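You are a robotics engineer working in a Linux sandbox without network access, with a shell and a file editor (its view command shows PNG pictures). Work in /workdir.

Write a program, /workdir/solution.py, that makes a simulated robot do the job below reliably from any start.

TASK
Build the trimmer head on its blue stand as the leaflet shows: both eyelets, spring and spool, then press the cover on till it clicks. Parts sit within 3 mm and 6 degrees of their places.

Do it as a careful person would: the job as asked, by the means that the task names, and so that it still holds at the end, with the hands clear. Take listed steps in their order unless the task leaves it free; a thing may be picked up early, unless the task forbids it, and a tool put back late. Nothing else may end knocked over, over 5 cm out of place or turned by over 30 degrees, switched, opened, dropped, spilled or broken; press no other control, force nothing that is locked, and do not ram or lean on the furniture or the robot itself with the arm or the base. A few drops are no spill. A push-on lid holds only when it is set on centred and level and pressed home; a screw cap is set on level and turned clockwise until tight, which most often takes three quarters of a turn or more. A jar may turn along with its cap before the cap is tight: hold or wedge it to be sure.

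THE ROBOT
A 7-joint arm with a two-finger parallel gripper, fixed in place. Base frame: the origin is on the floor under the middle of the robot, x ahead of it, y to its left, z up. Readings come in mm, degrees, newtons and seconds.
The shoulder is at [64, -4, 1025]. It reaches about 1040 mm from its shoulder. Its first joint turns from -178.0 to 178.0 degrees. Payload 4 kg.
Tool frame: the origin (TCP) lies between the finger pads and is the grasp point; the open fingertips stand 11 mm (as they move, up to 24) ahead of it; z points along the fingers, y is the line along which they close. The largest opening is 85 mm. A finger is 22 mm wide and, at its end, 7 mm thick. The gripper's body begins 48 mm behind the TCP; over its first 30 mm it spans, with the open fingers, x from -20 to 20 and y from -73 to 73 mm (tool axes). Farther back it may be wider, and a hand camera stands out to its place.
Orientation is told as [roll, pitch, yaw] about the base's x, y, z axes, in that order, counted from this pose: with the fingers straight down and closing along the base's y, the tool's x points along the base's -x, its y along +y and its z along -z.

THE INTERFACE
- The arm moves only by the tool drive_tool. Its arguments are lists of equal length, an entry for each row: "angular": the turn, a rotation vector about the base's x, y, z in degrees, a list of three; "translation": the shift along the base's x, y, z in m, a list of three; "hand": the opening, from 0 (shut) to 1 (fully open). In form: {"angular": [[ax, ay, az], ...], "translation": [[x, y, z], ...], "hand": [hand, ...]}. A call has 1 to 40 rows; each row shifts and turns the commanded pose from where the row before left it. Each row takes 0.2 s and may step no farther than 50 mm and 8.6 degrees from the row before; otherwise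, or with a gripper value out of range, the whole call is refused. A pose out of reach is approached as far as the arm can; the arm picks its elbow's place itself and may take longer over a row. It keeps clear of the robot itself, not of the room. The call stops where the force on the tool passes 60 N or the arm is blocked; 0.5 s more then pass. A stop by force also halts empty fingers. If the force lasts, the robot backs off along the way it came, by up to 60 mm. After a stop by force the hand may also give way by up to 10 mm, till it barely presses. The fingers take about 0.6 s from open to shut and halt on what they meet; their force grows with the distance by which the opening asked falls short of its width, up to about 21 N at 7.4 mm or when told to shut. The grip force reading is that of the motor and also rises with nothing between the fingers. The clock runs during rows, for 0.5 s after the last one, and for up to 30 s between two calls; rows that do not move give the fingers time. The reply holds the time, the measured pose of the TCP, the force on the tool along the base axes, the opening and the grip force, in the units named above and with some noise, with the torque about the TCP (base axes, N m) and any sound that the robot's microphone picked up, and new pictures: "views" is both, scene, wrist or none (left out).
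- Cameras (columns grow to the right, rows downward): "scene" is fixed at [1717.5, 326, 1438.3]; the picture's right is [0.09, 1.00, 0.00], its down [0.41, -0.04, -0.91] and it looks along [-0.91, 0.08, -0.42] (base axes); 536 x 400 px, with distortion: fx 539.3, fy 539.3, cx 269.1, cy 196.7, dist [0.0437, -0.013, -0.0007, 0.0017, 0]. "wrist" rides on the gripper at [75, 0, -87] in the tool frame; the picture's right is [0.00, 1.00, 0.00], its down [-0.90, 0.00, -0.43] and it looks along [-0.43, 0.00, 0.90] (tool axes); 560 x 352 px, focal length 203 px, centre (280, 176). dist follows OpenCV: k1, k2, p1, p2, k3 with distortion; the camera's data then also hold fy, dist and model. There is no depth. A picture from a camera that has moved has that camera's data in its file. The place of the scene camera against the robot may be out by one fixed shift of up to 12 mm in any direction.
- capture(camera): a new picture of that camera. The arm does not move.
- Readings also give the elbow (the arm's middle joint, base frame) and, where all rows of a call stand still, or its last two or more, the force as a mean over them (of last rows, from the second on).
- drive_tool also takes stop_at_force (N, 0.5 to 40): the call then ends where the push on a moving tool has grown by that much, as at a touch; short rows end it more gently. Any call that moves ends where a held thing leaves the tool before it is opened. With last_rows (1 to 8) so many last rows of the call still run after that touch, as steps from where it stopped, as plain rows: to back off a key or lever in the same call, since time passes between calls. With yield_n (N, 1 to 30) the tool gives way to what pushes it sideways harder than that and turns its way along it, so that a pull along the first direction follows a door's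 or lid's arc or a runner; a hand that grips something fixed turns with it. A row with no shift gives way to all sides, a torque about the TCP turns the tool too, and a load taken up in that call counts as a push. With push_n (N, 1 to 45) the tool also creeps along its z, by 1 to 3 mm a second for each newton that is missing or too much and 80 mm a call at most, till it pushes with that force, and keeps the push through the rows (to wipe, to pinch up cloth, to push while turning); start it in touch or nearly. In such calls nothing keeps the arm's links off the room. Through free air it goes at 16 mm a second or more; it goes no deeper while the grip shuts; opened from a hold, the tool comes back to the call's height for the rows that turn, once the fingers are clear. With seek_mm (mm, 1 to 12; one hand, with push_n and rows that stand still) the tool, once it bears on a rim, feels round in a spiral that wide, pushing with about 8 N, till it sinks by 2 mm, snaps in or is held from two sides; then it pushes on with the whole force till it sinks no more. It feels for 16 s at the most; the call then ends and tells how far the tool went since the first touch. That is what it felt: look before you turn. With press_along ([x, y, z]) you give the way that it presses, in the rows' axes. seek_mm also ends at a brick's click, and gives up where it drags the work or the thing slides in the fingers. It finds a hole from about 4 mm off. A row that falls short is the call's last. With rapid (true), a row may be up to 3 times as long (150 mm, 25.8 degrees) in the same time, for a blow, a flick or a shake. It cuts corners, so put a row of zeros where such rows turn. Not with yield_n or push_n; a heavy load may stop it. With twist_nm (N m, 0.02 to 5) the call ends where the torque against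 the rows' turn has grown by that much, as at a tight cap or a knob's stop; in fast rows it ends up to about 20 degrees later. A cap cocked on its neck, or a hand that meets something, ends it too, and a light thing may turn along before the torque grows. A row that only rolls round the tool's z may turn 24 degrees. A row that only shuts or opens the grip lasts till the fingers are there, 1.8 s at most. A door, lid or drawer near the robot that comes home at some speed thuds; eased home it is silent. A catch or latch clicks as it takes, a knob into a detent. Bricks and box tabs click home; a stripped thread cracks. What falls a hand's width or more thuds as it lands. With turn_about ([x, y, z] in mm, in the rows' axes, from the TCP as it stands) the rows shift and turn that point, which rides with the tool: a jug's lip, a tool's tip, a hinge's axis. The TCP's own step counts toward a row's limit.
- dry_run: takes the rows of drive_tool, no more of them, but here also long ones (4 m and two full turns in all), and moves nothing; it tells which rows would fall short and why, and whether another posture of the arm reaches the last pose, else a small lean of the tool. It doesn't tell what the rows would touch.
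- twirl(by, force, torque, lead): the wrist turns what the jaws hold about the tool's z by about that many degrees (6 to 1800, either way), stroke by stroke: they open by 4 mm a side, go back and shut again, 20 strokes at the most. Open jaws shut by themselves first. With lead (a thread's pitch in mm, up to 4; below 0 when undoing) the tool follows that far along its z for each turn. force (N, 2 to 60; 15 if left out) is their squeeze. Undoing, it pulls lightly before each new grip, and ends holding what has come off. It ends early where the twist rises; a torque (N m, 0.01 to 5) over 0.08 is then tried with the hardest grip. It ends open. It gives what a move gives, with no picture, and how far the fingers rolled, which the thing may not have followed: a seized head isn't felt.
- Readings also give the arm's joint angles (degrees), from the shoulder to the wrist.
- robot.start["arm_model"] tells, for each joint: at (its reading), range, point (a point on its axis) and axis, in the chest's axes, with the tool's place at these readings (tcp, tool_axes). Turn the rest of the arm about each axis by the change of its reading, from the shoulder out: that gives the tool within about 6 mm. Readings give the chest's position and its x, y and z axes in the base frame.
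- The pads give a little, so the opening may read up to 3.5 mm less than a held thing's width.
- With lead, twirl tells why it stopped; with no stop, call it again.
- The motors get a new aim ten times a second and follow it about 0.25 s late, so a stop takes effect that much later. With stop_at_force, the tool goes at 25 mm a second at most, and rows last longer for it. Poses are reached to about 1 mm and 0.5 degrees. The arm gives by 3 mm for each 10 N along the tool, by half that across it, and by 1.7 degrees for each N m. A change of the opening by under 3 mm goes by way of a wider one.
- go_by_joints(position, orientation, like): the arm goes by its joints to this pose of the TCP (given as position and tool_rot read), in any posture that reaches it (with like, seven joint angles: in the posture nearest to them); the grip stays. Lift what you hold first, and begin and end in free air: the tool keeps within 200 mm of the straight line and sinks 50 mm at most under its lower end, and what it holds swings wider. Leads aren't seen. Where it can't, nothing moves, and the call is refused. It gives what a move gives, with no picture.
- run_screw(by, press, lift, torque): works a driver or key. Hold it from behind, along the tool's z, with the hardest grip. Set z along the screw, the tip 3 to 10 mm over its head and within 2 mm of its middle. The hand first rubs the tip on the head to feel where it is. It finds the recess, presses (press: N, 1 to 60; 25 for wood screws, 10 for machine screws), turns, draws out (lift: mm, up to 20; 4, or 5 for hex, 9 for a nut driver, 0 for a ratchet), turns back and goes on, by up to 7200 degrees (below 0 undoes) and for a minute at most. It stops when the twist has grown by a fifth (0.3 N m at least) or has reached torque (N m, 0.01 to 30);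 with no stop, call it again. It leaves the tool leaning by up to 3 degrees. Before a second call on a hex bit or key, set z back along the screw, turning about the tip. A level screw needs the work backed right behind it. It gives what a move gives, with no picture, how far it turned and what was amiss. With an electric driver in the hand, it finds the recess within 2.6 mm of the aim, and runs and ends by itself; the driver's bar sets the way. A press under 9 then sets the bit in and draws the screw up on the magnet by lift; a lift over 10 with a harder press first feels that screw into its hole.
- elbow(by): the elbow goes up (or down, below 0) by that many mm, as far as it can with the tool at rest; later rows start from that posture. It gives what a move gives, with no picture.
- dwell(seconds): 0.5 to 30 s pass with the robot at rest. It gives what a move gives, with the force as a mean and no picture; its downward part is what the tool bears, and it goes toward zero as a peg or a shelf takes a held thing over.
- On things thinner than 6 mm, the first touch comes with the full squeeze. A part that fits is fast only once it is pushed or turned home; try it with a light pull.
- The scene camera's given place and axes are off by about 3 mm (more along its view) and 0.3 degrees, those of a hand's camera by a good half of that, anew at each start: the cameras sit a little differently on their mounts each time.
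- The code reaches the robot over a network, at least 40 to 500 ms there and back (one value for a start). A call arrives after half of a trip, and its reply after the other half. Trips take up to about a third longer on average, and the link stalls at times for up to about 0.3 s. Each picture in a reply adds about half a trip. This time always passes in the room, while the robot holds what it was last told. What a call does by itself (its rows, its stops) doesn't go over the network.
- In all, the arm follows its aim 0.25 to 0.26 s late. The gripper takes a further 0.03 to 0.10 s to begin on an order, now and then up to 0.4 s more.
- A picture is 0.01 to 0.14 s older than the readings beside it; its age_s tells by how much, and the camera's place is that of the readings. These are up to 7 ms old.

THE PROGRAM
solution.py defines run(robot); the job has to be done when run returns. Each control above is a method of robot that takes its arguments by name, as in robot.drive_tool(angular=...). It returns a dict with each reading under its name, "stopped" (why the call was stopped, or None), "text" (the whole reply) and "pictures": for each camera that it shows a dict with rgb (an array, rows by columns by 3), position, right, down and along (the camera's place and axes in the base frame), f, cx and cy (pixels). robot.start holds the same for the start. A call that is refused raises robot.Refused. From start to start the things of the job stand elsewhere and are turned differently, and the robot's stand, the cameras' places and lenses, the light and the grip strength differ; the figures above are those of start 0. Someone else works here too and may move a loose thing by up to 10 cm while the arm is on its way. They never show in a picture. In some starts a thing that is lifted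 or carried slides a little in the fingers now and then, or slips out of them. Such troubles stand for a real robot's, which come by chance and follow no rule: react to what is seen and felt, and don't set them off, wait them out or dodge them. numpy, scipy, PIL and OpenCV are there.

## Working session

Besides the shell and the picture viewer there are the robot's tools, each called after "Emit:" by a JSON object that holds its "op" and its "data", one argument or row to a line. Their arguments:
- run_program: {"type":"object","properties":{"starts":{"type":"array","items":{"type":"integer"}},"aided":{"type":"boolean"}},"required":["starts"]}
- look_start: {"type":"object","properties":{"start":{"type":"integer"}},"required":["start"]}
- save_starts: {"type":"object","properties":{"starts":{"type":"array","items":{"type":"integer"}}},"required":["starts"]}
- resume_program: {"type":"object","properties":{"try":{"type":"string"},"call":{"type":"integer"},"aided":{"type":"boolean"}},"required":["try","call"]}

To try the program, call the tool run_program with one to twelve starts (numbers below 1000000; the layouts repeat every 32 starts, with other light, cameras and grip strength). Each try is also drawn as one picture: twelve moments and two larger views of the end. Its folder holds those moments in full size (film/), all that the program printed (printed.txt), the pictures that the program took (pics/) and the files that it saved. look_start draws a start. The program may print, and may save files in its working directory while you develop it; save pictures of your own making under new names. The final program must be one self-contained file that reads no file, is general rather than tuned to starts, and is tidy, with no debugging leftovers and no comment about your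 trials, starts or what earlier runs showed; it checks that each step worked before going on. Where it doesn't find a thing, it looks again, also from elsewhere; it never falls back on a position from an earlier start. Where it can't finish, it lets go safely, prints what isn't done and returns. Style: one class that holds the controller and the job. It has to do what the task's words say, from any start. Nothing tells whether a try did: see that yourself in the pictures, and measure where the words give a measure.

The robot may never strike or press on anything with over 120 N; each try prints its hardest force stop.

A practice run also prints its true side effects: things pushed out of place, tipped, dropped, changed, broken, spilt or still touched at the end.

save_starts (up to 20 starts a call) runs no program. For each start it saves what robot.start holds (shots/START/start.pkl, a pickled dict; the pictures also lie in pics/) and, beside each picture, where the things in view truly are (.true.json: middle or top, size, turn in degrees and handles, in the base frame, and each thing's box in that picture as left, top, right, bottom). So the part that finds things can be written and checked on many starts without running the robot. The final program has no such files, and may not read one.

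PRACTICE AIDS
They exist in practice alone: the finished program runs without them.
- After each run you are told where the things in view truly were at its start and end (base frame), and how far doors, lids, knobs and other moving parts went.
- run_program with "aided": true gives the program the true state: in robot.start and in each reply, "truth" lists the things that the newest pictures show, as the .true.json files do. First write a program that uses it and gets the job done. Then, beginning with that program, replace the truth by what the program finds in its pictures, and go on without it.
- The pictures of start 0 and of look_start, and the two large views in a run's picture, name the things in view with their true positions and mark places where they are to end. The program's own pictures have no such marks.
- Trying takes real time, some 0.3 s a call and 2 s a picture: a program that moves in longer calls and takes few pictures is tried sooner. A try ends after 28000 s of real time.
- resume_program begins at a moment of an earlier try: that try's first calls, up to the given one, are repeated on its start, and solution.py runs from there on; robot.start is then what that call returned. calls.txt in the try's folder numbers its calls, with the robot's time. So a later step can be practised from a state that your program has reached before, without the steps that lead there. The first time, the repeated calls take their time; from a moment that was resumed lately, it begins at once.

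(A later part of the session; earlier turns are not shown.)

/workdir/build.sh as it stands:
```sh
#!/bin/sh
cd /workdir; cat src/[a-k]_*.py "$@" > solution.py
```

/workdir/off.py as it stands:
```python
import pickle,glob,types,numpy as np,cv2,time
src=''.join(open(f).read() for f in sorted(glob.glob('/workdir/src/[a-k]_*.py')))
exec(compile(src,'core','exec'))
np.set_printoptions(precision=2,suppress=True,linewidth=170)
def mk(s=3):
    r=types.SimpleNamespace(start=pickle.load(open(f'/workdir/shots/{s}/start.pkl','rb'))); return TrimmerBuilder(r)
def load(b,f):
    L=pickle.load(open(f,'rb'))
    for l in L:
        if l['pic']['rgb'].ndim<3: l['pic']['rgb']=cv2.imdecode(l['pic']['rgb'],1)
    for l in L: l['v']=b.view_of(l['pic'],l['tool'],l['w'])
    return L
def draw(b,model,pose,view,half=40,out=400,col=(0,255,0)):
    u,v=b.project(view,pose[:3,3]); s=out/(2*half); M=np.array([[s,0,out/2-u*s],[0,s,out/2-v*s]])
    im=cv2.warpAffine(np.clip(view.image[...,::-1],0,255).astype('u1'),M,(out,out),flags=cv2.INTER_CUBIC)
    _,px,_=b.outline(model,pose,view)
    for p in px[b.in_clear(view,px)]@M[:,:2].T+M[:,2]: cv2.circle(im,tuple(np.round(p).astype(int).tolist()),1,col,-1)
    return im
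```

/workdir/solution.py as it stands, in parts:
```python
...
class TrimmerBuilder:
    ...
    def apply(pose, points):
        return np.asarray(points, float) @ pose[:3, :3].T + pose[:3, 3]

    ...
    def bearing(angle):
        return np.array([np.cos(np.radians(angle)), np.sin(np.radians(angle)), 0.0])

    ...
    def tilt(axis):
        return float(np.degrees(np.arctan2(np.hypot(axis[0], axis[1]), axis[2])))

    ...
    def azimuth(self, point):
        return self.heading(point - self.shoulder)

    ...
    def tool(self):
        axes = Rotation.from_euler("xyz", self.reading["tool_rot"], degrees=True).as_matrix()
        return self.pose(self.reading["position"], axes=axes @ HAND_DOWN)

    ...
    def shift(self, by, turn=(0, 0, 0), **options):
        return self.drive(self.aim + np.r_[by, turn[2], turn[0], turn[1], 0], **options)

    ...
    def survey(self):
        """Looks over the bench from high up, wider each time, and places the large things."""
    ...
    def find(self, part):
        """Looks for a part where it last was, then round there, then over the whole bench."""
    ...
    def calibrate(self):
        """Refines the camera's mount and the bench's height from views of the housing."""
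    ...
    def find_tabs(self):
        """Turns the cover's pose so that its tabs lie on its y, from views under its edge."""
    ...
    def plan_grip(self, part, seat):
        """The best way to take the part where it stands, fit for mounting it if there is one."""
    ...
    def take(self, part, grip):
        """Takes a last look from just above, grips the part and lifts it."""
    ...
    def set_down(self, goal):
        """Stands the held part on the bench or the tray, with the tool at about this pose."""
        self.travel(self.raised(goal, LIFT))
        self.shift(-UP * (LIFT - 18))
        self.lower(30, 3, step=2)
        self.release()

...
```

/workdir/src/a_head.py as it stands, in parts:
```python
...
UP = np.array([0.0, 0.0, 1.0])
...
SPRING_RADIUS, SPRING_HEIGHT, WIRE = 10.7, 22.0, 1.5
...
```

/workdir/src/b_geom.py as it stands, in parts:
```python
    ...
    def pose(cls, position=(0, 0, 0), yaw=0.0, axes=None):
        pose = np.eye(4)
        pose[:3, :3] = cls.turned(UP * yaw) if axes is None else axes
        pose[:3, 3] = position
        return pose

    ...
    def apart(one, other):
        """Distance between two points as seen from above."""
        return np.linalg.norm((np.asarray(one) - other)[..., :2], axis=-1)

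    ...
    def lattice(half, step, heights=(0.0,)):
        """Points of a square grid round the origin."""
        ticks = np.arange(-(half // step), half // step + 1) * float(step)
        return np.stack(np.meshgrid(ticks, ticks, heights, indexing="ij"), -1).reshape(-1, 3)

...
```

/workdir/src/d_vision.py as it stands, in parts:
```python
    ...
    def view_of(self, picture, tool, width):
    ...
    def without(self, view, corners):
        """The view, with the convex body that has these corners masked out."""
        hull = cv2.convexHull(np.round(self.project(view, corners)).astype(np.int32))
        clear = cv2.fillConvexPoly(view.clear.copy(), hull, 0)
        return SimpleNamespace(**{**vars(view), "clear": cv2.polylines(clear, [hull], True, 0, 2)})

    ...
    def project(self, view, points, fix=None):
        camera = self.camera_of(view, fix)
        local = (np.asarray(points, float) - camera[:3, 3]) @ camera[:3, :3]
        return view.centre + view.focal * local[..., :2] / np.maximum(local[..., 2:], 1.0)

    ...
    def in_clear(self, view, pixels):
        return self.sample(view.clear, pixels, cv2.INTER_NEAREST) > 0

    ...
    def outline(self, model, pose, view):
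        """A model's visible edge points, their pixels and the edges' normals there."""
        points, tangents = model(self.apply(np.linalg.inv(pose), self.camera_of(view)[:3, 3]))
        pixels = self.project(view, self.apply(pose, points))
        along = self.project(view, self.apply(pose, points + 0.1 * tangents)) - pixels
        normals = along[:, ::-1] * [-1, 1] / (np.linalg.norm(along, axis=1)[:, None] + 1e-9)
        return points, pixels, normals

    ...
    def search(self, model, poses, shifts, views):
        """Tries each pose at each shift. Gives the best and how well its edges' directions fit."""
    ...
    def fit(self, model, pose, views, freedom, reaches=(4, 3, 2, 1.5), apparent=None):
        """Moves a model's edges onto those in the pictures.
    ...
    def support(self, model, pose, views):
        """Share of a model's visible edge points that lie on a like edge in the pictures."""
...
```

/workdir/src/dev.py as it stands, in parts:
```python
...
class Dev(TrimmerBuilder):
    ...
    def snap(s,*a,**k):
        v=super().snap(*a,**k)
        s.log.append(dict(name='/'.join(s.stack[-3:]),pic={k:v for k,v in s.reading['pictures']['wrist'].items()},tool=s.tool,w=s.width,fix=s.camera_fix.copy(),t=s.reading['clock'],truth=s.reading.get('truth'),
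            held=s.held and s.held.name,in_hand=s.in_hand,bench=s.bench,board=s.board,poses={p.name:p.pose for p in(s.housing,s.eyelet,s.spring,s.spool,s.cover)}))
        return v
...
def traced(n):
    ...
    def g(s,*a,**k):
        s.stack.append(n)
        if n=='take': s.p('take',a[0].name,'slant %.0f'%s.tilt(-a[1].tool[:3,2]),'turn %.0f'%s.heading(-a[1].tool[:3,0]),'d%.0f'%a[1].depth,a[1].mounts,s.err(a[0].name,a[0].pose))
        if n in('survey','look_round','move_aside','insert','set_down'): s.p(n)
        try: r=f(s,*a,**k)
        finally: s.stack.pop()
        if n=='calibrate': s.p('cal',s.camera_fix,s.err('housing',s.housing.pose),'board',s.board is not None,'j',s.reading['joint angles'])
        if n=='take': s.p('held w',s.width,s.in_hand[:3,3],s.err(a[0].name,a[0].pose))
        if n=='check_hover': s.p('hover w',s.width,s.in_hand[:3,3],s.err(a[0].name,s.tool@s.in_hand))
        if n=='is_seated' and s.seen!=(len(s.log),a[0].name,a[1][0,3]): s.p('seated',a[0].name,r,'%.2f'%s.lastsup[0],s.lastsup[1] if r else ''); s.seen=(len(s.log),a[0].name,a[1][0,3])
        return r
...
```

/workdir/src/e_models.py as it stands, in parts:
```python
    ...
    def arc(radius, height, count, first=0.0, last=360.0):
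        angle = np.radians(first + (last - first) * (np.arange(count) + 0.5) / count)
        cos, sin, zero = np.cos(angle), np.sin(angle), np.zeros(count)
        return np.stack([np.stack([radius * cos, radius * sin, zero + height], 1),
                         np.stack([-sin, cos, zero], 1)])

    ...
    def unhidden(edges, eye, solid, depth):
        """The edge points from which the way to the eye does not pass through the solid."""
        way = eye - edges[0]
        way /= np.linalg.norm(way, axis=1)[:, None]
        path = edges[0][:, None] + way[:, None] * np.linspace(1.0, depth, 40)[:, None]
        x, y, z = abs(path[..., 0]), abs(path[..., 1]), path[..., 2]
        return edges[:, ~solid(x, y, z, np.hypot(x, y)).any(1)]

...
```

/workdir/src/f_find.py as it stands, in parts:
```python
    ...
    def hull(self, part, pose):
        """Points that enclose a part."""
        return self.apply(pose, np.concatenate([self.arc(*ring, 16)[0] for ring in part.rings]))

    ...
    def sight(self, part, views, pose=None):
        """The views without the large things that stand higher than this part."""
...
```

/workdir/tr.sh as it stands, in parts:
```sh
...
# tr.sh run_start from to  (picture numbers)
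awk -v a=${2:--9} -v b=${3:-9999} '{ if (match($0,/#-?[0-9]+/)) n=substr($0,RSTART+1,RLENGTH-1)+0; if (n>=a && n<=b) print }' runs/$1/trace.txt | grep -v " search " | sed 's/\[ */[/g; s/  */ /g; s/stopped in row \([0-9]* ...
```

```bash
cd /workdir && cat > t2.py <<'E'
from off import *
b=mk(3); D=pickle.load(open('ds.pkl','rb'))
def V(l):
    pic=dict(l['pic']); pic['rgb']=cv2.imdecode(pic['rgb'],1); return b.view_of(pic,l['tool'],l['w'])
pos=[];neg=[]
for l in D:
    if not l['name'].endswith(('inspect','take')) or l['held']: continue
    T=[t for t in l['truth'] if 'spring' in t['name']]
    cam=np.array(l['pic']['position'])
    if T and T[0]['centre'][2]<830 and b.apart(cam,np.array(T[0]['centre']))<70 and cam[2]<1000:
        pos.append((l,np.array(T[0]['centre'])))
    elif l['name'].endswith('inspect') and cam[2]<975: neg.append(l)
print(len(pos),len(neg))
pickle.dump((pos,neg),open('sp.pkl','wb'))
ims=[]
for l,c in pos[::2][:40]:
    b.camera_fix=l['fix']; ims.append(draw(b,b.spring_edges,b.pose(c+UP*11),V(l),35,170))
while len(ims)%8: ims.append(ims[0]*0)
cv2.imwrite('v/a.png',np.vstack([np.hstack(ims[k:k+8]) for k in range(0,len(ims),8)]))
E
python t2.py
```

```text
64 148
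```

View /workdir/v/a.png

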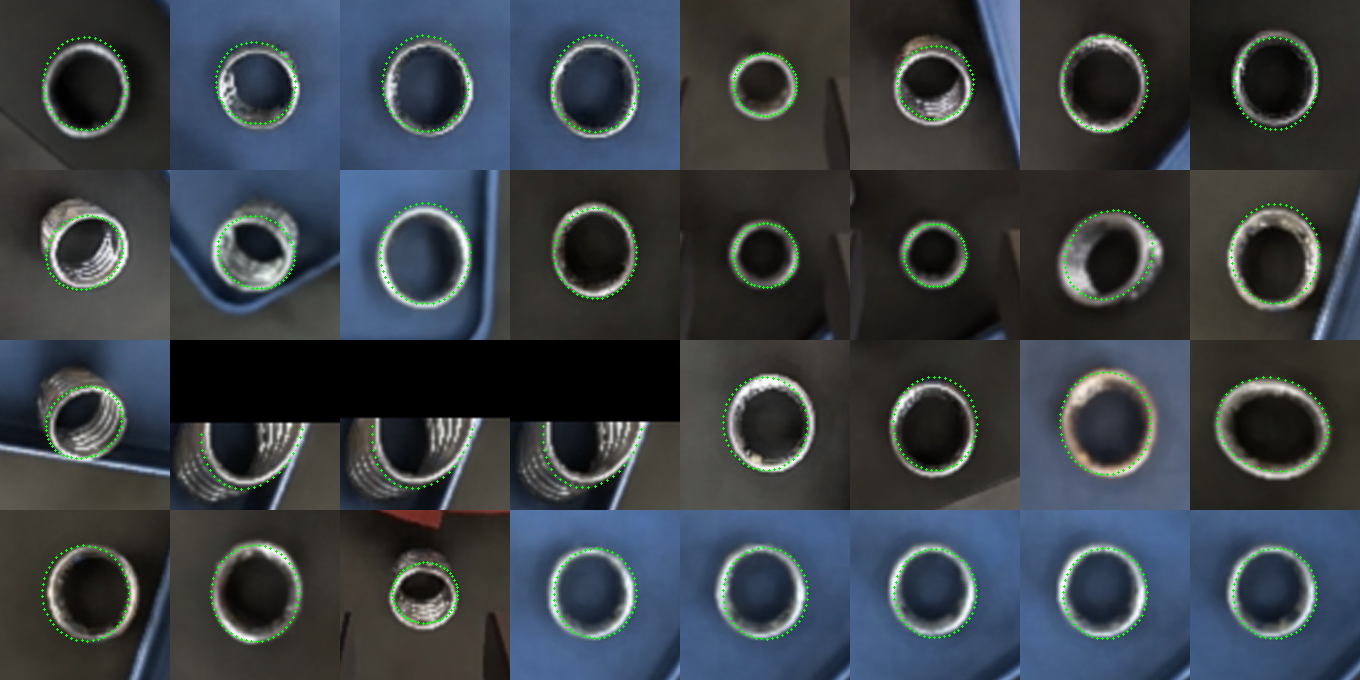

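```bash
cd /workdir && cat > t3.py <<'E'
from off import *
b=mk(3); pos,neg=pickle.load(open('sp.pkl','rb'))
def V(l):
    pic=dict(l['pic']); pic['rgb']=cv2.imdecode(pic['rgb'],1); return b.view_of(pic,l['tool'],l['w'])
pos=[(l,c,V(l)) for l,c in pos]
pos=[p for p in pos if b.in_clear(p[2],b.project(p[2],p[1][None]+UP*11)+[[0,-30]]).all() and p[0]['name'].endswith('inspect')]
neg=[(l,V(l)) for l in neg[::2]]
rng=np.random.default_rng(0)
def mkmodel(ro,ri,zi,bot=18):
    def m(eye):
        e=[b.arc(ro,-WIRE,40)]+([b.arc(ro,1-SPRING_HEIGHT,bot)] if bot else [])
        e=b.unhidden(np.concatenate(e,1),eye,lambda x,y,z,r:(r<ro+.5)&(z<-WIRE-.1),25.)
        return np.concatenate([e,b.arc(ri,zi,32)],1) if ri else e
    return m
for prm in [(10.7,0,0),(10.7,8.3,-1.5),(11,8.3,-1.5),(11,8.0,-1.5),(11,8.6,-1.5),(11.2,8.3,-1.5),(10.85,8.3,-1.5),(10.85,8.3,-1.5,0)]:
    m=mkmodel(*prm); S=[];E=[];N=[]
    def loc(g,v):
        p,sc=b.search(m,[g],b.lattice(9,1),[v]); p=b.fit(m,p,[v],[2,2,0,0,0,0]); return p,b.support(m,p,[v]),sc
    for l,c,v in pos:
        b.camera_fix=l['fix']; g=b.pose(np.r_[c[:2]+rng.uniform(-5,5,2),l['bench']+24]); p,s,sc=loc(g,v); S.append((s,sc)); E.append(np.linalg.norm(p[:2,3]-c[:2]))
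    for l,v in neg:
        b.camera_fix=l['fix']; cam=np.array(l['pic']['position']); g=b.pose(np.r_[cam[:2],l['bench']+24]); p,s,sc=loc(g,v); N.append((s,sc))
    S=np.array(S);N=np.array(N)
    print(prm,len(S),'pos',np.sort(S[:,0])[[0,1,2,5,len(S)//2]],np.sort(S[:,1])[[0,1,5]],'err',np.sort(E)[[len(E)//2,-2,-1]],'neg',np.sort(N[:,0])[-3:],np.sort(N[:,1])[-3:])
E
python t3.py
```

```text
(10.7, 0, 0) 51 pos [0.47 0.5  0.5  0.57 0.85] [0.86 0.89 0.9 ] err [1.44 2.51 3.21] neg [0.38 0.38 0.38] [0.36 0.39 0.39]
(10.7, 8.3, -1.5) 51 pos [0.4  0.42 0.43 0.49 0.64] [0.68 0.69 0.78] err [1.31 2.04 3.53] neg [0.35 0.36 0.42] [0.33 0.34 0.35]
(11, 8.3, -1.5) 51 pos [0.49 0.5  0.51 0.53 0.65] [0.67 0.67 0.77] err [1.1  2.21 3.  ] neg [0.33 0.33 0.35] [0.34 0.34 0.34]
(11, 8.0, -1.5) 51 pos [0.47 0.54 0.56 0.56 0.71] [0.63 0.63 0.72] err [1.1  2.03 2.94] neg [0.35 0.38 0.4 ] [0.34 0.36 0.38]
(11, 8.6, -1.5) 51 pos [0.44 0.51 0.51 0.57 0.62] [0.7  0.71 0.81] err [1.12 2.18 3.22] neg [0.32 0.36 0.47] [0.32 0.33 0.34]
(11.2, 8.3, -1.5) 51 pos [0.44 0.47 0.49 0.53 0.65] [0.67 0.68 0.76] err [1.18 2.44 2.45] neg [0.32 0.32 0.38] [0.34 0.34 0.34]
(10.85, 8.3, -1.5) 51 pos [0.42 0.5  0.51 0.54 0.65] [0.67 0.67 0.77] err [1.25 2.02 3.6 ] neg [0.33 0.39 0.42] [0.33 0.33 0.34]
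(10.85, 8.3, -1.5, 0) 51 pos [0.42 0.47 0.49 0.53 0.67] [0.67 0.67 0.77] err [1.29 1.99 3.62] neg [0.33 0.39 0.42] [0.33 0.33 0.34]
```

```bash
cd /workdir && for s in 3 14 33 37; do echo == $s; n=$(grep -n "take cover" runs/014_start$s/trace.txt | head -1 | cut -d: -f1); tail -n +$n runs/014_start$s/trace.txt | grep -v " search " | sed 's/\[ */[/g; s/  */ /g; s/stopped in row \([0-9]*\): the force on the tool changed.*/touch r\1/; s/^ //' | cut -c1-190 | head -12; done; cat sl.py
```

```text
== 3
#54 c212 take cover slant 0 turn 105 d12 True [749.7 28.7 838.5] y68.4 t5.1 ERR [-0.5 1.3 -0.4] yaw 0.4 tilt5
#55 c215 last cover 0.93 [749.7 28.7 838.5]
#55 c226 LOST [750.1 28.3 885.5] F [0.7, 0.7, 0.8] w 0.0 stopped in row 3: the held thing left the tool; the commanded pose is now the measured one
Setback: the cover slipped out of the fingers.
#56 c228 inspect cover sup 0.93 [757.7 18.7 838.1] y0.0 t2.3 ERR [-1. 1. 0.1] yaw -64.0 tilt2
#60 c236 tabs 65.0 0.83
#61 c238 tabs 64.5 0.86
#61 c238 take cover slant 8 turn 105 d12 True [757.7 18.7 838. ] y64.5 t2.4 ERR [-1. 1. -0.] yaw 0.5 tilt2
#62 c241 last cover 0.94 [757.7 18.7 838. ]
#62 c254 held w 55.8 [1.9 0. 9.5] [757.8 18.8 838.1] y64.5 t2.4 ERR [-0.9 1.1 -37.9] yaw -0.5 tilt2
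#62 c254 insert
#63 c259 check_hover cover sup 0.94 [524.5 369.7 943.3] y139.5 t0.7 ERR [-0.6 0.9 0.3] yaw -0.5 tilt0
== 14
#47 c230 take cover slant 24 turn -135 d12 True [861.5 41.9 838.4] y-44.0 t2.5 ERR [0.9 -0.6 0.4] yaw -0.0 tilt2
#48 c233 last cover 0.92 [861.5 41.9 837.4]
#48 c239 held w 55.9 [3.8 0. 12.7] [861.2 41.9 838.1] y-44.0 t2.5 ERR [1.6 0.4 -34.9] yaw -0.0 tilt4
#48 c239 insert
#49 c244 check_hover cover sup 0.96 [510.8 236. 940.2] y-38.0 t3.3 ERR [0.7 -0.1 0.3] yaw 0.0 tilt3
#49 c244 check_hover housing sup 0.30 [510.9 236.6 882.3] y-38.0 t0.0 ERR [0.9 -0.4 0.3] yaw 0.0 tilt0
#49 c244 hover w 55.9 [2.1 0.6 15.9] [510.8 236. 940.2] y-38.0 t3.3 ERR [0.7 -0.1 0.3] yaw 0.0 tilt3
#50 c248 inspect housing sup 0.88 [510.9 236.6 882.3] y-38.0 t0.0 ERR [0.9 -0.4 0.3] yaw 0.0 tilt0
#50 c250 LOST [434.4 152.8 1031. ] F [0.2, 0.3, -0.3] w 0.1 heard: thud, thud | stopped in row 14: the held thing left the tool; the commanded pose is now the measured one
Setback: the cover slipped out of the fingers.
#50 c251 stop [434.9 153. 1030.3] F [0.2, -0.7, -1.2] w 0.1 stopped in row 1: the held thing left the tool; the commanded pose is now the measured one
Setback: the arm was stopped on its way.
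== 33
#47 c193 take cover slant 8 turn -165 d12 True [736.6 157. 840.8] y-73.9 t4.8 ERR [0.2 -1.6 0.9] yaw -0.9 tilt8
#48 c196 last cover 0.73 [735.6 158. 836.8]
#48 c208 held w 55.9 [1.7 0. 9.2] [736.8 156.7 839.8] y-74.0 t5.4 ERR [0.1 -1.6 -37.1] yaw -1.0 tilt8
#48 c208 insert
#49 c212 check_hover cover sup 0.46 [367.1 365.2 942.1] y33.7 t3.1 ERR [-0.7 0.6 2.1] yaw -0.3 tilt11
#49 c212 check_hover housing sup 0.75 [369.5 366.2 882.7] y34.0 t0.0 ERR [-0.5 0.2 0.7] yaw -0.0 tilt0
#49 c212 hover w 55.9 [1.7 0. 9.2] [368.2 365.6 945.2] y33.7 t0.1 ERR [1.2 1.6 5.2] yaw -0.3 tilt11
#49 c214 stop [368.1 364.8 930.3] F [2.0, 1.6, 0.3] w 55.9 touch r8
#49 c217 stop [368.9 364.8 927.8] F [3.1, 0.9, -0.6] w 55.9 touch r5
#49 c220 stop [367.7 364.5 931.6] F [0.6, 2.2, 0.1] w 55.9 touch r2
#49 c227 stop [368.1 364.4 932.1] F [1.8, 1.1, 0.0] w 55.9 touch r4
#49 c231 stop [367.7 364.5 932.2] F [1.0, 0.7, 1.3] w 55.9 touch r4
== 37
#47 c183 take cover slant 8 turn -135 d12 True [813.6 -6.2 840.8] y-35.5 t4.1 ERR [-0.4 -1. -0.2] yaw -0.5 tilt4
#48 c186 last cover 0.93 [813.6 -6.2 840.8]
#48 c191 held w 56.1 [1.1 0. 10.2] [813.5 -6.3 840.7] y-35.5 t4.3 ERR [-0.4 -0. -38.2] yaw -0.5 tilt4
#48 c191 insert
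#49 c195 check_hover cover sup 0.93 [560.7 303.7 942.6] y-41.4 t0.4 ERR [-0.3 -0.4 0.6] yaw -0.4 tilt0
#49 c195 check_hover housing sup 0.75 [559.8 305.7 882.3] y-41.4 t0.0 ERR [-1.2 -1.3 0.3] yaw 0.6 tilt0
#49 c195 hover w 56.1 [1.4 0.8 10.2] [560.7 303.7 942.6] y-41.4 t0.4 ERR [-0.3 -0.4 0.6] yaw -0.4 tilt0
#49 c204 stop [558.1 306.2 918. ] F [2.6, 1.5, -1.1] w 56.1 heard: snap | touch r13
#49 c205 stop [558. 306.2 917.9] F [2.0, 0.5, 0.2] w 56.1 touch r6
#49 c208 heard [556.3 304.1 925.5] F [1.7, -2.6, -0.8] w 56.1 heard: pop
#49 c215 stop [557.1 305.3 919.4] F [-0.6, -1.0, -0.4] w 56.1 touch r3
#49 c216 stop [557.2 305. 917.8] F [-0.1, -1.0, 0.9] w 56.1 heard: snap | touch r6
import sys,glob,re,numpy as np
for f in sorted(glob.glob(f'runs/{sys.argv[1]}_start*/trace.txt'),key=lambda f:int(re.findall(r'start(\d+)',f)[0])):
    out=[]
    for l in open(f):
        l=re.sub(r'\s+',' ',l.replace('[',' [ ').replace(']',' ] ')); w=l.split()
        if 'ERR' not in w: 
            if 'LOST' in l: out.append('LOST')
            continue
        i=w.index('ERR'); e=np.array(w[i+2:i+5]+[w[i+7]],float); t=int(w[i+8][4:])
        if w[2]=='take' and 'sup' in w: name=w[3]; e0=e
        if w[2] in('hover','release'):
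            d=e-e0
            if name in('spring','spool'): d[3]=0
            if abs(d[:3]).max()>1.6 or abs(d[3])>1.5 or t>2: out.append('%s %s %s tilt%d'%(name,w[2][:3],d.round(1),t))
    if out: print(f.split('/')[1][4:],' | '.join(out))
```

```bash
cd /workdir && cat > src/exp3.py <<'E'


def run(robot):
    b=Dev(robot); b.p=lambda *a:None
    b.survey(); b.calibrate()
    def rel(name):
        b.snap()
        t=[t for t in b.reading['truth'] if name in t['name']]
        t=min(t,key=lambda t:np.linalg.norm(t['centre']-b.tool[:3,3]))
        return '%s t%d'%(b.apply(np.linalg.inv(b.tool),t['centre']),t['tilt'])
    for part in (b.spool,b.cover):
        try:
            b.find(part)
            if part is b.cover: b.find_tabs()
            g=b.plan_grip(part,part.seats[0]); b.take(part,g)
            o=[rel(part.name)]
            robot.dwell(seconds=10); o.append('dw '+rel(part.name))
            d=-b.bearing(b.azimuth(b.aim[:3]))*20+UP*40
            for step in (8,8,35,35,48,48):
                for k in range(3):
                    b.shift(d,turn=(0,0,20),step=step); b.shift(-d,turn=(0,0,-20),step=step)
                o.append('%d '%step+rel(part.name))
            b.set_down(b.picked_at)
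        except RuntimeError as e: o.append(str(e))
        print(part.name,'slant %.0f'%b.tilt(-g.tool[:3,2]),' | '.join(o))
E
./build.sh src/dev.py src/exp3.py; grep -c "def run" solution.py
```

```text
2
```

Emit:
{"op": "run_program", "data": {
  "starts": [14,33,8,3],
  "aided": true
}}

```text
start 14: the program ran to its end; ended at 361 s after 178 calls; force stops 0; side effects: none; picture: runs/015_start14/film.png
truly, at the start (base frame, mm): trimmer head stand middle [510.0, 237.0, 846.0], turned -38.0 degrees; line eyelet middle [662.0, 218.0, 809.0], turned 101.0 degrees; line eyelet middle [599.0, -23.0, 809.0], turned 74.0 degrees; feed spring middle [623.0, 187.0, 811.0], turned -95.0 degrees; line spool middle [710.0, 84.0, 835.0], turned 83.0 degrees; head cover middle [860.0, 42.0, 820.0], turned -44.0 degrees; blue head parts tray middle [721.0, 25.0, 810.0], turned -45.0 degrees; filing kit lid middle [763.0, 264.0, 826.0], turned to -0.0 degrees (shut 0.0, open 120.0); file handle middle [749.0, 309.0, 814.0], turned -48.0 degrees; filing kit pack middle [764.0, 265.0, 808.0], turned -47.0 degrees; depth gauge middle [803.0, 216.0, 805.0], turned -45.0 degrees; round file middle [800.0, 289.0, 812.0], turned 133.0 degrees; left guide roller middle [815.0, 244.0, 809.0], turned to -36000.0 degrees (shut -36000.0, open 36000.0); round file middle [806.0, 294.0, 812.0], turned 133.0 degrees; roller guide middle [825.0, 234.0, 808.0], turned -47.0 degrees; flat file middle [816.0, 295.0, 817.0], turned -47.0 degrees
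truly, at the end (base frame, mm): trimmer head stand middle [510.0, 237.0, 846.0], turned -38.0 degrees; line eyelet middle [662.0, 218.0, 809.0], turned 101.0 degrees; line eyelet middle [599.0, -23.0, 809.0], turned 74.0 degrees; feed spring middle [623.0, 187.0, 811.0], turned -95.0 degrees; line spool middle [709.0, 83.0, 835.0], turned 75.0 degrees; head cover middle [860.0, 42.0, 820.0], turned -44.0 degrees; flange nut middle [873.0, 96.0, 804.0], turned -45.0 degrees; spark plug middle [939.0, 124.0, 807.0], turned 35.0 degrees; spark plug middle [969.0, 87.0, 807.0], turned 51.0 degrees; blue head parts tray middle [721.0, 25.0, 810.0], turned -45.0 degrees; air filter middle [1011.0, 22.0, 809.0], turned -35.0 degrees; right guide roller middle [834.0, 224.0, 809.0], turned to -36000.0 degrees (shut -36000.0, open 36000.0); depth gauge middle [803.0, 216.0, 805.0], turned -45.0 degrees; roller guide middle [825.0, 234.0, 808.0], turned -47.0 degrees; left guide roller middle [815.0, 244.0, 809.0], turned to -36000.0 degrees (shut -36000.0, open 36000.0); air filter middle [1061.0, -42.0, 809.0], turned -51.0 degrees
truly, parts that move: filing kit lid turns from 0 (shut) to 120 (open) degrees: -0 at the start, -0 to -0 on the way, -0 at the end; left guide roller turns from -36000 (shut) to 36000 (open) degrees: -36000 at the start, -36000 to -36000 on the way, -36000 at the end; right guide roller turns from -36000 (shut) to 36000 (open) degrees: -36000 at the start, -36000 to -36000 on the way, -36000 at the end
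spool slant 0 [-1.2  0.1 29.2] t0 | dw [-1.2  0.1 29.2] t0 | 8 [-1.3  0.3 28.6] t0 | 8 [-0.7  0.2 29.2] t0 | 35 [-1.3  0.1 29.3] t0 | 35 [-0.9  0.4 29. ] t0 | 48 [-1.  -0.2 33.5] t0 | 48 [-1.  -0.4 32.8] t0
cover slant 24 [-5.1 -0.3 29.3] t2 | dw [-5.1 -0.3 29.3] t2 | 8 [-4.8  0.7 28.9] t2 | 8 [-7.1 -0.4 31.2] t3 | 35 [-8.3  0.3 32.6] t5 | 35 [-8.7 -0.2 32.5] t5 | 48 [-8.  -0.1 32.6] t6 | 48 [-8.2  0.1 32.3] t5

start 33: the program ran to its end; ended at 325 s after 172 calls; force stops 0; side effects: none; picture: runs/015_start33/film.png
truly, at the start (base frame, mm): trimmer head stand middle [370.0, 366.0, 846.0], turned 34.0 degrees; line eyelet middle [530.0, 100.0, 809.0], turned -83.0 degrees; line eyelet middle [622.0, 70.0, 813.0], turned 40.0 degrees; feed spring middle [424.0, 215.0, 811.0], turned 103.0 degrees; line spool middle [530.0, 225.0, 835.0], turned -35.0 degrees; head cover middle [735.0, 159.0, 822.0], turned 107.0 degrees; trimmer head leaflet middle [126.0, 687.0, 933.0], turned -37.0 degrees
truly, at the end (base frame, mm): trimmer head stand middle [370.0, 366.0, 846.0], turned 34.0 degrees; line eyelet middle [530.0, 100.0, 809.0], turned -83.0 degrees; line eyelet middle [621.0, 70.0, 813.0], turned 40.0 degrees; feed spring middle [424.0, 215.0, 811.0], turned 103.0 degrees; line spool middle [529.0, 225.0, 835.0], turned -45.0 degrees; head cover middle [732.0, 161.0, 822.0], turned 108.0 degrees; flange nut middle [792.0, 234.0, 804.0], turned -25.0 degrees; flange nut middle [767.0, 273.0, 804.0], turned -45.0 degrees; blue head parts tray middle [604.0, 202.0, 810.0], turned -45.0 degrees; spark plug middle [863.0, 264.0, 807.0], turned 51.0 degrees; spark plug middle [833.0, 301.0, 807.0], turned 35.0 degrees; air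 filter middle [905.0, 198.0, 809.0], turned -35.0 degrees; air filter middle [955.0, 135.0, 809.0], turned -51.0 degrees; depth gauge middle [696.0, 393.0, 805.0], turned -45.0 degrees; roller guide middle [719.0, 411.0, 808.0], turned -47.0 degrees; chain box middle [954.0, 333.0, 808.0], turned -49.0 degrees
truly, parts that move: filing kit lid turns from 0 (shut) to 120 (open) degrees: -0 at the start, -0 to -0 on the way, -0 at the end; left guide roller turns from -36000 (shut) to 36000 (open) degrees: -36000 at the start, -36000 to -36000 on the way, -36000 at the end; right guide roller turns from -36000 (shut) to 36000 (open) degrees: -36000 at the start, -36000 to -36000 on the way, -36000 at the end
spool slant 0 [ 0.5 -0.2 29.9] t0 | dw [ 0.5 -0.2 29.9] t0 | 8 [ 0.6 -0.4 30.1] t0 | 8 [ 0.4  0.  33.4] t0 | 35 [ 0.4 -0.1 33.6] t0 | 35 [ 0.3 -0.2 33.8] t0 | 48 [ 0.4 -0.3 33.9] t1 | 48 [ 0.1 -0.2 33.8] t1
cover slant 8 [-1.3  0.4 28.7] t8 | dw [-1.2  0.5 28.8] t8 | 8 [-3.3  0.4 33.3] t6 | 8 [-3.2  0.1 33. ] t6 | 35 [-3.5  0.1 33.3] t6 | 35 [-5.3  0.1 36. ] t5 | 48 [-5.1 -0.  37.1] t5 | 48 [-6.3  0.2 37.4] t6

start 8: the program ran to its end; ended at 311 s after 191 calls; force stops 0; side effects: none; picture: runs/015_start8/film.png
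truly, at the start (base frame, mm): trimmer head stand middle [440.0, 422.0, 846.0], turned 135.0 degrees; line eyelet middle [646.0, 199.0, 813.0], turned 118.0 degrees; line eyelet middle [342.0, 378.0, 809.0], turned -115.0 degrees; feed spring middle [615.0, 73.0, 815.0], turned -23.0 degrees; line spool middle [578.0, 228.0, 835.0], turned -39.0 degrees; head cover middle [749.0, -10.0, 818.0], turned -52.0 degrees; trimmer head leaflet middle [170.0, 612.0, 933.0], turned -48.0 degrees; blue head parts tray middle [627.0, 158.0, 810.0], turned -39.0 degrees; filing kit lid middle [693.0, 406.0, 826.0], turned to -0.0 degrees (shut 0.0, open 120.0); file handle middle [678.0, 450.0, 814.0], turned -48.0 degrees
truly, at the end (base frame, mm): trimmer head stand middle [440.0, 422.0, 846.0], turned 135.0 degrees; line eyelet middle [646.0, 199.0, 813.0], turned 118.0 degrees; line eyelet middle [342.0, 378.0, 809.0], turned -115.0 degrees; feed spring middle [615.0, 73.0, 815.0], turned -23.0 degrees; line spool middle [578.0, 227.0, 835.0], turned -40.0 degrees; head cover middle [799.0, -71.0, 818.0], turned -52.0 degrees; air filter middle [990.0, 99.0, 809.0], turned -51.0 degrees; felling wedge middle [1068.0, 21.0, 812.0], turned 41.0 degrees; flange nut middle [827.0, 198.0, 804.0], turned -25.0 degrees; air filter middle [940.0, 163.0, 809.0], turned -35.0 degrees; blue head parts tray middle [627.0, 158.0, 810.0], turned -39.0 degrees; flange nut middle [803.0, 237.0, 804.0], turned -45.0 degrees; spark plug middle [898.0, 228.0, 807.0], turned 51.0 degrees; felling wedge middle [1131.0, -28.0, 812.0], turned 49.0 degrees; spark plug middle [868.0, 265.0, 807.0], turned 35.0 degrees; chain box middle [1075.0, 184.0, 808.0], turned -40.0 degrees
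truly, parts that move: filing kit lid turns from 0 (shut) to 120 (open) degrees: -0 at the start, -0 to -0 on the way, -0 at the end; left guide roller turns from -36000 (shut) to 36000 (open) degrees: -36000 at the start, -36000 to -36000 on the way, -36000 at the end; right guide roller turns from -36000 (shut) to 36000 (open) degrees: -36000 at the start, -36000 to -36000 on the way, -36000 at the end
spool slant 0 [-1.3  0.1 28.4] t0 | dw [-1.6 -0.  28.7] t0 | 8 [-1.9  0.2 28.8] t0 | 8 [-1.6  0.3 28.4] t0 | 35 [-1.4 -0.1 29.1] t0 | 35 [-1.9  0.1 29.2] t0 | 48 [-0.9 -0.2 28.5] t0 | 48 [-1.4 -0.3 28.9] t0
cover slant 8 [-1.5 -0.6 27. ] t0 | dw [-1.5 -0.6 26.9] t0 | 8 [-1.5  0.5 26.8] t0 | 8 [-2.  -0.7 27.5] t0 | 35 [-1.7 -0.4 26.6] t0 | 35 [-1.4  0.1 27.5] t0 | 48 [-2.  -0.  26.8] t0 | 48 [-1.5 -0.4 26.6] t0

start 3: the program ran to its end; ended at 275 s after 159 calls; force stops 0; side effects: none; picture: runs/015_start3/film.png
truly, at the start (base frame, mm): trimmer head stand middle [525.0, 367.0, 846.0], turned 140.0 degrees; line eyelet middle [896.0, 126.0, 809.0], turned -55.0 degrees; line eyelet middle [689.0, 329.0, 809.0], turned -79.0 degrees; feed spring middle [560.0, 191.0, 815.0], turned -136.0 degrees; line spool middle [701.0, 215.0, 835.0], turned 44.0 degrees; head cover middle [750.0, 29.0, 821.0], turned -112.0 degrees
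truly, at the end (base frame, mm): trimmer head stand middle [525.0, 367.0, 846.0], turned 140.0 degrees; line eyelet middle [896.0, 126.0, 809.0], turned -55.0 degrees; line eyelet middle [689.0, 329.0, 809.0], turned -79.0 degrees; feed spring middle [560.0, 191.0, 815.0], turned -136.0 degrees; line spool middle [700.0, 216.0, 835.0], turned 30.0 degrees; head cover middle [738.0, 26.0, 820.0], turned -126.0 degrees; blue head parts tray middle [702.0, 153.0, 810.0], turned -44.0 degrees; flange nut middle [898.0, 198.0, 804.0], turned -25.0 degrees; flange nut middle [873.0, 237.0, 804.0], turned -45.0 degrees; spark plug middle [969.0, 228.0, 807.0], turned 51.0 degrees; air filter middle [1011.0, 163.0, 809.0], turned -35.0 degrees; spark plug middle [939.0, 266.0, 807.0], turned 35.0 degrees; air filter middle [1061.0, 99.0, 809.0], turned -51.0 degrees; depth gauge middle [802.0, 358.0, 805.0], turned -45.0 degrees; right guide roller middle [834.0, 365.0, 809.0], turned to -36000.0 degrees (shut -36000.0, open 36000.0); roller guide middle [825.0, 376.0, 808.0], turned -47.0 degrees
truly, parts that move: filing kit lid turns from 0 (shut) to 120 (open) degrees: -0 at the start, -0 to -0 on the way, -0 at the end; left guide roller turns from -36000 (shut) to 36000 (open) degrees: -36000 at the start, -36000 to -36000 on the way, -36000 at the end; right guide roller turns from -36000 (shut) to 36000 (open) degrees: -36000 at the start, -36000 to -36000 on the way, -36000 at the end
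spool slant 0 [ 0.2  0.2 28.6] t0 | dw [ 0.2  0.3 28.7] t0 | 8 [-0.3  0.2 28.7] t0 | 8 [ 0.4  0.4 29.4] t0 | 35 [ 0.3  0.  29.5] t0 | 35 [ 0.  -0.3 29.8] t0 | 48 [ 0.1 -0.4 34.3] t0 | 48 [ 0.2 -0.2 33.4] t0
cover slant 0 [ 0.4  0.3 27. ] t5 | dw [ 0.4  0.3 26.9] t5 | 8 [-0.1 -0.2 26.4] t5 | 8 [ 0.   0.6 26.9] t5 | 35 [ 0.2 -0.  29.8] t5 | 35 [-0.3 -0.2 29.3] t5 | 48 [ 0.1 -0.1 32.4] t5 | the cover slipped out of the fingers
```

```bash
cd /workdir && cat > t4.py <<'E'
from off import *
b=mk(3); D=pickle.load(open('ds.pkl','rb'))
def V(l):
    pic=dict(l['pic']); pic['rgb']=cv2.imdecode(pic['rgb'],1); return b.view_of(pic,l['tool'],l['w'])
rng=np.random.default_rng(0); Z=np.zeros((1,3))
R={(n,k):[] for n in('eyelet','spring') for k in(0,1)}
for l in D:
    cam=np.array(l['pic']['position'])
    if not l['name'].endswith('inspect') or l['held'] or cam[2]>985: continue
    v=V(l); b.camera_fix=l['fix']
    for part in (b.eyelet,b.spring):
        T=[np.array(t['centre']) for t in l['truth'] if part.name in t['name'] and t['centre'][2]<830]
        T=[c for c in T if b.apart(cam,c)<45]
        c=T[0] if T else cam
        g=b.pose(np.r_[c[:2]+rng.uniform(-5,5,2),l['bench']+part.height+2])
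        p,sc=b.search(part.edges,[g@b.pose(yaw=y) for y in part.yaws],b.lattice(9,1),[v]); p=b.fit(part.edges,p,[v],part.freedom)
        R[part.name,bool(T)].append((b.support(part.edges,p,[v]),sc,b.search(part.edges,[p],Z,[v])[1]))
for k,r in R.items():
    r=np.array(r); r=np.c_[r,(r[:,0]+r[:,2])/2]; s=np.sort(r,0)
    print(k,len(r)); print((s[:5] if k[1] else s[-5:]).T)
E
python t4.py
```

```text
('eyelet', 0) 192
[[0.6  0.6  0.62 0.65 0.65]
 [0.47 0.49 0.5  0.54 0.55]
 [0.41 0.42 0.43 0.5  0.51]
 [0.45 0.5  0.51 0.57 0.57]]
('eyelet', 1) 77
[[0.68 0.71 0.73 0.78 0.79]
 [0.64 0.64 0.66 0.67 0.69]
 [0.74 0.74 0.76 0.79 0.79]
 [0.73 0.75 0.76 0.76 0.79]]
('spring', 0) 227
[[0.44 0.44 0.46 0.46 0.48]
 [0.35 0.35 0.35 0.44 0.48]
 [0.34 0.36 0.42 0.45 0.51]
 [0.39 0.39 0.39 0.42 0.48]]
('spring', 1) 42
[[0.48 0.5  0.52 0.54 0.56]
 [0.9  0.9  0.91 0.91 0.92]
 [0.9  0.91 0.91 0.91 0.91]
 [0.7  0.7  0.72 0.74 0.74]]
```

```bash
cd /workdir && cat > t5.py <<'E'
from off import *
import collections
b=mk(3); D=pickle.load(open('ds.pkl','rb'))
def V(l):
    pic=dict(l['pic']); pic['rgb']=cv2.imdecode(pic['rgb'],1); return b.view_of(pic,l['tool'],l['w'])
rng=np.random.default_rng(0); Z=np.zeros((1,3))
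R=collections.defaultdict(list)
def sc(part,p,vs): return b.support(part.edges,p,vs),b.search(part.edges,[p],Z,vs)[1]
for k,l in enumerate(D[:-2]):
    cam=np.array(l['pic']['position']); H=l['poses']['housing']; b.camera_fix=l['fix']
    st=[t for t in l['truth'] if 'stand' in t['name']]
    if H is None or not st or not l['fix'].any(): continue
    if l['name'].endswith('check_hover'):
        if b.apart(H[:3,3],np.array(st[0]['centre']))>4: continue
        part=getattr(b,l['held']); v=b.without(V(l),b.hull(part,l['tool']@l['in_hand']))
        for n,p in l['poses'].items(): getattr(b,n).pose=p
        b.held=part; vs=b.sight(b.housing,[v]); b.held=None
        n=b.in_clear(vs[0],b.outline(b.housing.edges,H,vs[0])[1]).sum()
        R['hover '+part.name,1].append(sc(b.housing,H,vs)+(n,))
        R['hover '+part.name,0].append(sc(b.housing,b.pose(b.bearing(rng.uniform(0,360))*rng.uniform(15,90))@H,vs)+(n,))
    elif l['name'].endswith('is_seated/inspect') and D[k+1]['name']==l['name'] and D[k-1]['name']!=l['name']:
        vs=[V(l),V(D[k+1])]; H=D[k+2]['poses']['housing']
        if D[k+2]['run']!=l['run'] or b.apart(H[:3,3],np.array(st[0]['centre']))>4: continue
        for part in (b.eyelet,b.spring,b.spool):
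            for seat in part.seats:
                t=H@seat; on=any(part.name in x['name'] and np.linalg.norm(x['centre']-t[:3,3]+UP*part.height/2)<6 for x in l['truth'])
                if part is not b.spool and any('spool' in x['name'] and x['centre'][2]>870 for x in l['truth']): continue
                p=b.fit(part.edges,t,vs,[1.5,1.5,3,3,3,3*(part is b.eyelet)])
                R['seat '+part.name,int(on)].append(sc(part,p,vs))
for k,r in sorted(R.items()):
    s=np.sort(np.array(r),0); print(k,len(r),*(s[:4] if k[1] else s[-4:]).T)
E
python t5.py
```

```text
('hover cover', 0) 27 [0.09 0.1  0.1  0.25] [0.02 0.03 0.04 0.04] [44. 49. 58. 59.]
('hover cover', 1) 27 [0.2  0.25 0.35 0.45] [0.03 0.04 0.06 0.07] [4. 5. 7. 9.]
('hover eyelet', 0) 49 [0.14 0.14 0.15 0.17] [0.11 0.12 0.12 0.13] [167. 167. 180. 182.]
('hover eyelet', 1) 49 [0.72 0.8  0.8  0.81] [0.72 0.73 0.74 0.76] [145. 146. 147. 148.]
('hover spool', 0) 23 [0.11 0.11 0.12 0.13] [0.07 0.09 0.14 0.16] [131. 132. 132. 132.]
('hover spool', 1) 23 [0.62 0.65 0.68 0.69] [0.66 0.67 0.71 0.72] [106. 120. 120. 120.]
('hover spring', 0) 22 [0.11 0.11 0.13 0.19] [0.06 0.09 0.09 0.2 ] [181. 182. 182. 189.]
('hover spring', 1) 22 [0.44 0.7  0.73 0.79] [0.64 0.73 0.73 0.74] [159. 162. 163. 168.]
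('seat eyelet', 0) 36 [0.32 0.36 0.38 0.38] [0.23 0.24 0.27 0.28]
('seat eyelet', 1) 128 [0.73 0.75 0.77 0.77] [0.67 0.67 0.68 0.68]
('seat spool', 0) 82 [0.32 0.32 0.34 0.34] [0.18 0.18 0.2  0.2 ]
('seat spool', 1) 21 [0.92 0.92 0.92 0.92] [0.84 0.84 0.84 0.85]
('seat spring', 0) 59 [0.26 0.27 0.27 0.28] [0.12 0.13 0.13 0.14]
('seat spring', 1) 23 [0.5  0.53 0.55 0.58] [0.66 0.67 0.67 0.67]
```

```bash
cd /workdir && grep -h -B2 " release " runs/014_start{8,38,41,42}/trace.txt | sed 's/\[ */[/g; s/  */ /g; s/stopped in row \([0-9]*\): the force on the tool changed.*/touch r\1/; s/^ //; s/y-*[0-9.]* t.* rel/ rel/' | cut -c1-110 | grep -v "^--" | head -60; grep -n "load()" src/[a-k]_*.py; cat ed.py
```

```text
#23 c67 check_hover housing sup 0.87 [440.8 422.4 882.4] y-45.0 t0.0 ERR [0.8 0.4 0.4] yaw 0.0 tilt0
#23 c67 hover w 9.9 [0. 0. 17.2] [477.3 386. 912. ] y135.3 t0.3 ERR [0.3 1. -0. ] yaw 0.3 tilt0
#23 c76 release [477.4 385.5 881.6]  rel [51.9 -0.2 -0.9]
#28 c104 hover w 9.9 [0.2 0. 14.2] [404. 459.8 911.9] y134.8 t0.2 ERR [0.9 0.9 -0.1] yaw -0.2 tilt0
#28 c113 stop [403.4 459.5 896.2] F [0.1, 0.4, 0.2] w 9.9 touch r17
#28 c113 release [403.6 459.8 882. ]  rel [-52.8 0.2 -0.4]
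#33 c146 check_hover housing sup 0.84 [440.9 422.3 882.4] y-44.9 t0.0 ERR [0.9 0.3 0.4] yaw 0.1 tilt0
#33 c146 hover w 21.7 [-0.2 0. 12.4] [440.9 421.5 928. ] y-0.1 t0.1 ERR [-0.1 -0.5 -2. ] yaw 22.9 tilt0
#33 c150 release [442.4 421.4 865.1]  rel [1.7 0.4 -17.3]
#39 c186 stop [440.9 423.6 921.4] F [-1.4, -3.2, -1.3] w 43.0 touch r15
#39 c187 stop [441.2 423.4 909.5] F [0.4, -1.1, -0.6] w 43.0 touch r11
#39 c187 release [441.6 423.2 910.8]  rel [-0. 1.1 28.3]
#49 c232 stop [441. 422.7 911.6] F [0.2, -0.2, -0.3] w 56.3 touch r5
#49 c233 stop [441. 422.8 911.6] F [0.2, -0.8, -1.0] w 56.3 touch r3
#49 c233 release [441.1 422.6 903.7]  rel [0. 0.5 21.3]
#23 c79 stop [430.9 300.4 912.6] F [-0.3, -0.5, -0.8] w 10.1 touch r6
#23 c80 stop [430.7 299.3 896. ] F [-0.4, -2.4, -0.2] w 10.1 touch r13
#23 c80 release [430.7 298.9 881.8]  rel [52.1 -0.3 0.2]
#28 c105 stop [326.5 295.2 908.8] F [-0.4, -0.7, -0.7] w 10.0 touch r6
#28 c106 stop [326.4 294.5 894. ] F [-1.0, -0.9, 0.6] w 10.0 touch r12
#28 c106 release [326.5 294.4 880.6]  rel [-52.1 -1.6 -1.1]
#33 c130 stop [378.4 298.9 877.2] F [-0.2, 0.7, 0.2] w 21.6 touch r22
#33 c131 stop [378.5 298.9 877.2] F [0.4, -0.5, 0.4] w 21.6 touch r4
#33 c131 release [378.4 298.8 868.4]  rel [-0. 1. -13.2]
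#39 c163 hover w 44.0 [1.2 -0.6 -1.3] [377.7 298.3 966. ] y31.6 t0.2 ERR [0.7 1.4 -1.5] yaw 44.6 tilt0
#39 c171 stop [378.2 296.3 908.7] F [0.2, 0.8, 0.4] w 44.0 touch r20
#39 c171 release [378.6 297.6 910. ]  rel [-0. -0.1 28.4]
#49 c218 stop [378.1 296.5 911.8] F [-0.9, -0.3, -0.1] w 56.1 touch r5
#49 c219 stop [378.1 296.5 911.8] F [0.3, -0.3, -0.7] w 56.1 touch r3
#49 c219 release [378.8 298. 902.8]  rel [0.2 0.3 21.1]
#23 c66 stop [520.6 426.3 911.9] F [-2.9, 0.2, -0.7] w 10.1 touch r6
#23 c67 stop [520.8 426.3 897.1] F [-3.2, -0.8, 0.8] w 10.1 touch r13
#23 c67 release [520.7 426.1 883.1]  rel [51.5 0.9 0.4]
#28 c98 stop [418.6 411.8 915.6] F [-1.2, 0.5, -0.1] w 10.2 touch r7
#28 c99 stop [417.6 412.2 897.9] F [-0.1, 0.7, 0.9] w 10.2 touch r13
#28 c99 release [417.6 412.5 881.2]  rel [-52.5 0.7 -1.5]
#33 c121 check_hover housing sup 0.85 [469.8 418.5 882.7] y7.2 t0.0 ERR [0.8 -0.5 0.7] yaw 0.2 tilt0
#33 c121 hover w 22.4 [-0.1 0. 12.7] [470. 420.5 927.7] y7.4 t0.0 ERR [-0. 0.5 -1.3] yaw 14.4 tilt0
#33 c125 release [468.9 417.5 866.3]  rel [-1. -0.9 -16.4]
#39 c167 stop [469.9 420.3 913.5] F [-0.9, 0.4, -3.0] w 44.0 touch r9
#39 c168 stop [469.8 420.3 910.9] F [-0.7, -0.2, 0.5] w 44.0 touch r6
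#39 c168 release [470.8 420.1 911.6]  rel [1.1 1.2 28.9]
#49 c208 stop [464. 419.5 913.6] F [-0.2, -0.9, 0.5] w 56.1 touch r5
#49 c209 stop [464.1 419.5 913.6] F [-0.2, -1.0, -0.7] w 56.1 touch r3
#49 c209 release [469.8 418.7 903.5]  rel [0. 0.3 20.8]
#23 c71 hover w 10.1 [-0.5 0. 13.9] [511.8 248.2 912.6] y121.0 t0.1 ERR [0.8 0.3 0.6] yaw -0.0 tilt0
#23 c80 stop [513.3 248.1 896. ] F [0.3, 0.3, -0.3] w 10.1 touch r17
#23 c80 release [512.9 247.8 882.1]  rel [52.2 0.5 -0.4]
#28 c113 stop [458.5 338.1 915.4] F [-0.6, -1.1, 0.1] w 9.9 touch r6
#28 c114 stop [457.3 336.2 898. ] F [-0.8, -1.4, 1.0] w 9.9 touch r13
#28 c114 release [457.3 336.1 881.3]  rel [-52.2 -1.3 -1.2]
#33 c152 stop [485.2 293.2 878.2] F [-0.1, -0.1, 0.3] w 21.0 touch r22
#33 c153 stop [485.7 292.5 878. ] F [-0.6, 0.1, 1.0] w 21.0 touch r5
#33 c153 release [485.4 292.3 868.9]  rel [-0.1 -0.1 -13.6]
#39 c187 hover w 43.0 [1. -0.2 -1.1] [485.5 291.8 967.4] y16.5 t0.1 ERR [1.4 0.8 -0.1] yaw -32.5 tilt0
#39 c191 stop [485.4 291.5 910.1] F [0.2, -0.9, 0.8] w 43.0 touch r20
#39 c191 release [486.2 292.2 911.2]  rel [0.5 0.5 28.6]
#49 c237 stop [483. 291.5 913.4] F [-1.0, 0.2, -0.3] w 56.6 touch r5
#49 c238 stop [483. 291.5 913.4] F [-0.6, 0.1, -0.8] w 56.6 touch r3
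#49 c238 release [485.5 292.6 903.6]  rel [-0.2 0.2 21.1]
import re
def sub(f,a,b,n=1):
    f='/workdir/src/'+f; s=open(f).read(); assert s.count(a)>=1,(f,a); open(f,'w').write(s.replace(a,b) if n==0 else s.replace(a,b,n))
def meth(f,name,new):
    """replace a method (with decorators) by new text"""
    f='/workdir/src/'+f; s=open(f).read()
    m=re.search(r'(    @\w+\n)*    def '+name+r'\(.*?(?=\n    (@|def |# ---)|\Z)',s,re.S); assert m,(f,name)
    open(f,'w').write(s[:m.start()]+new.lstrip('\n')+s[m.end():])
```

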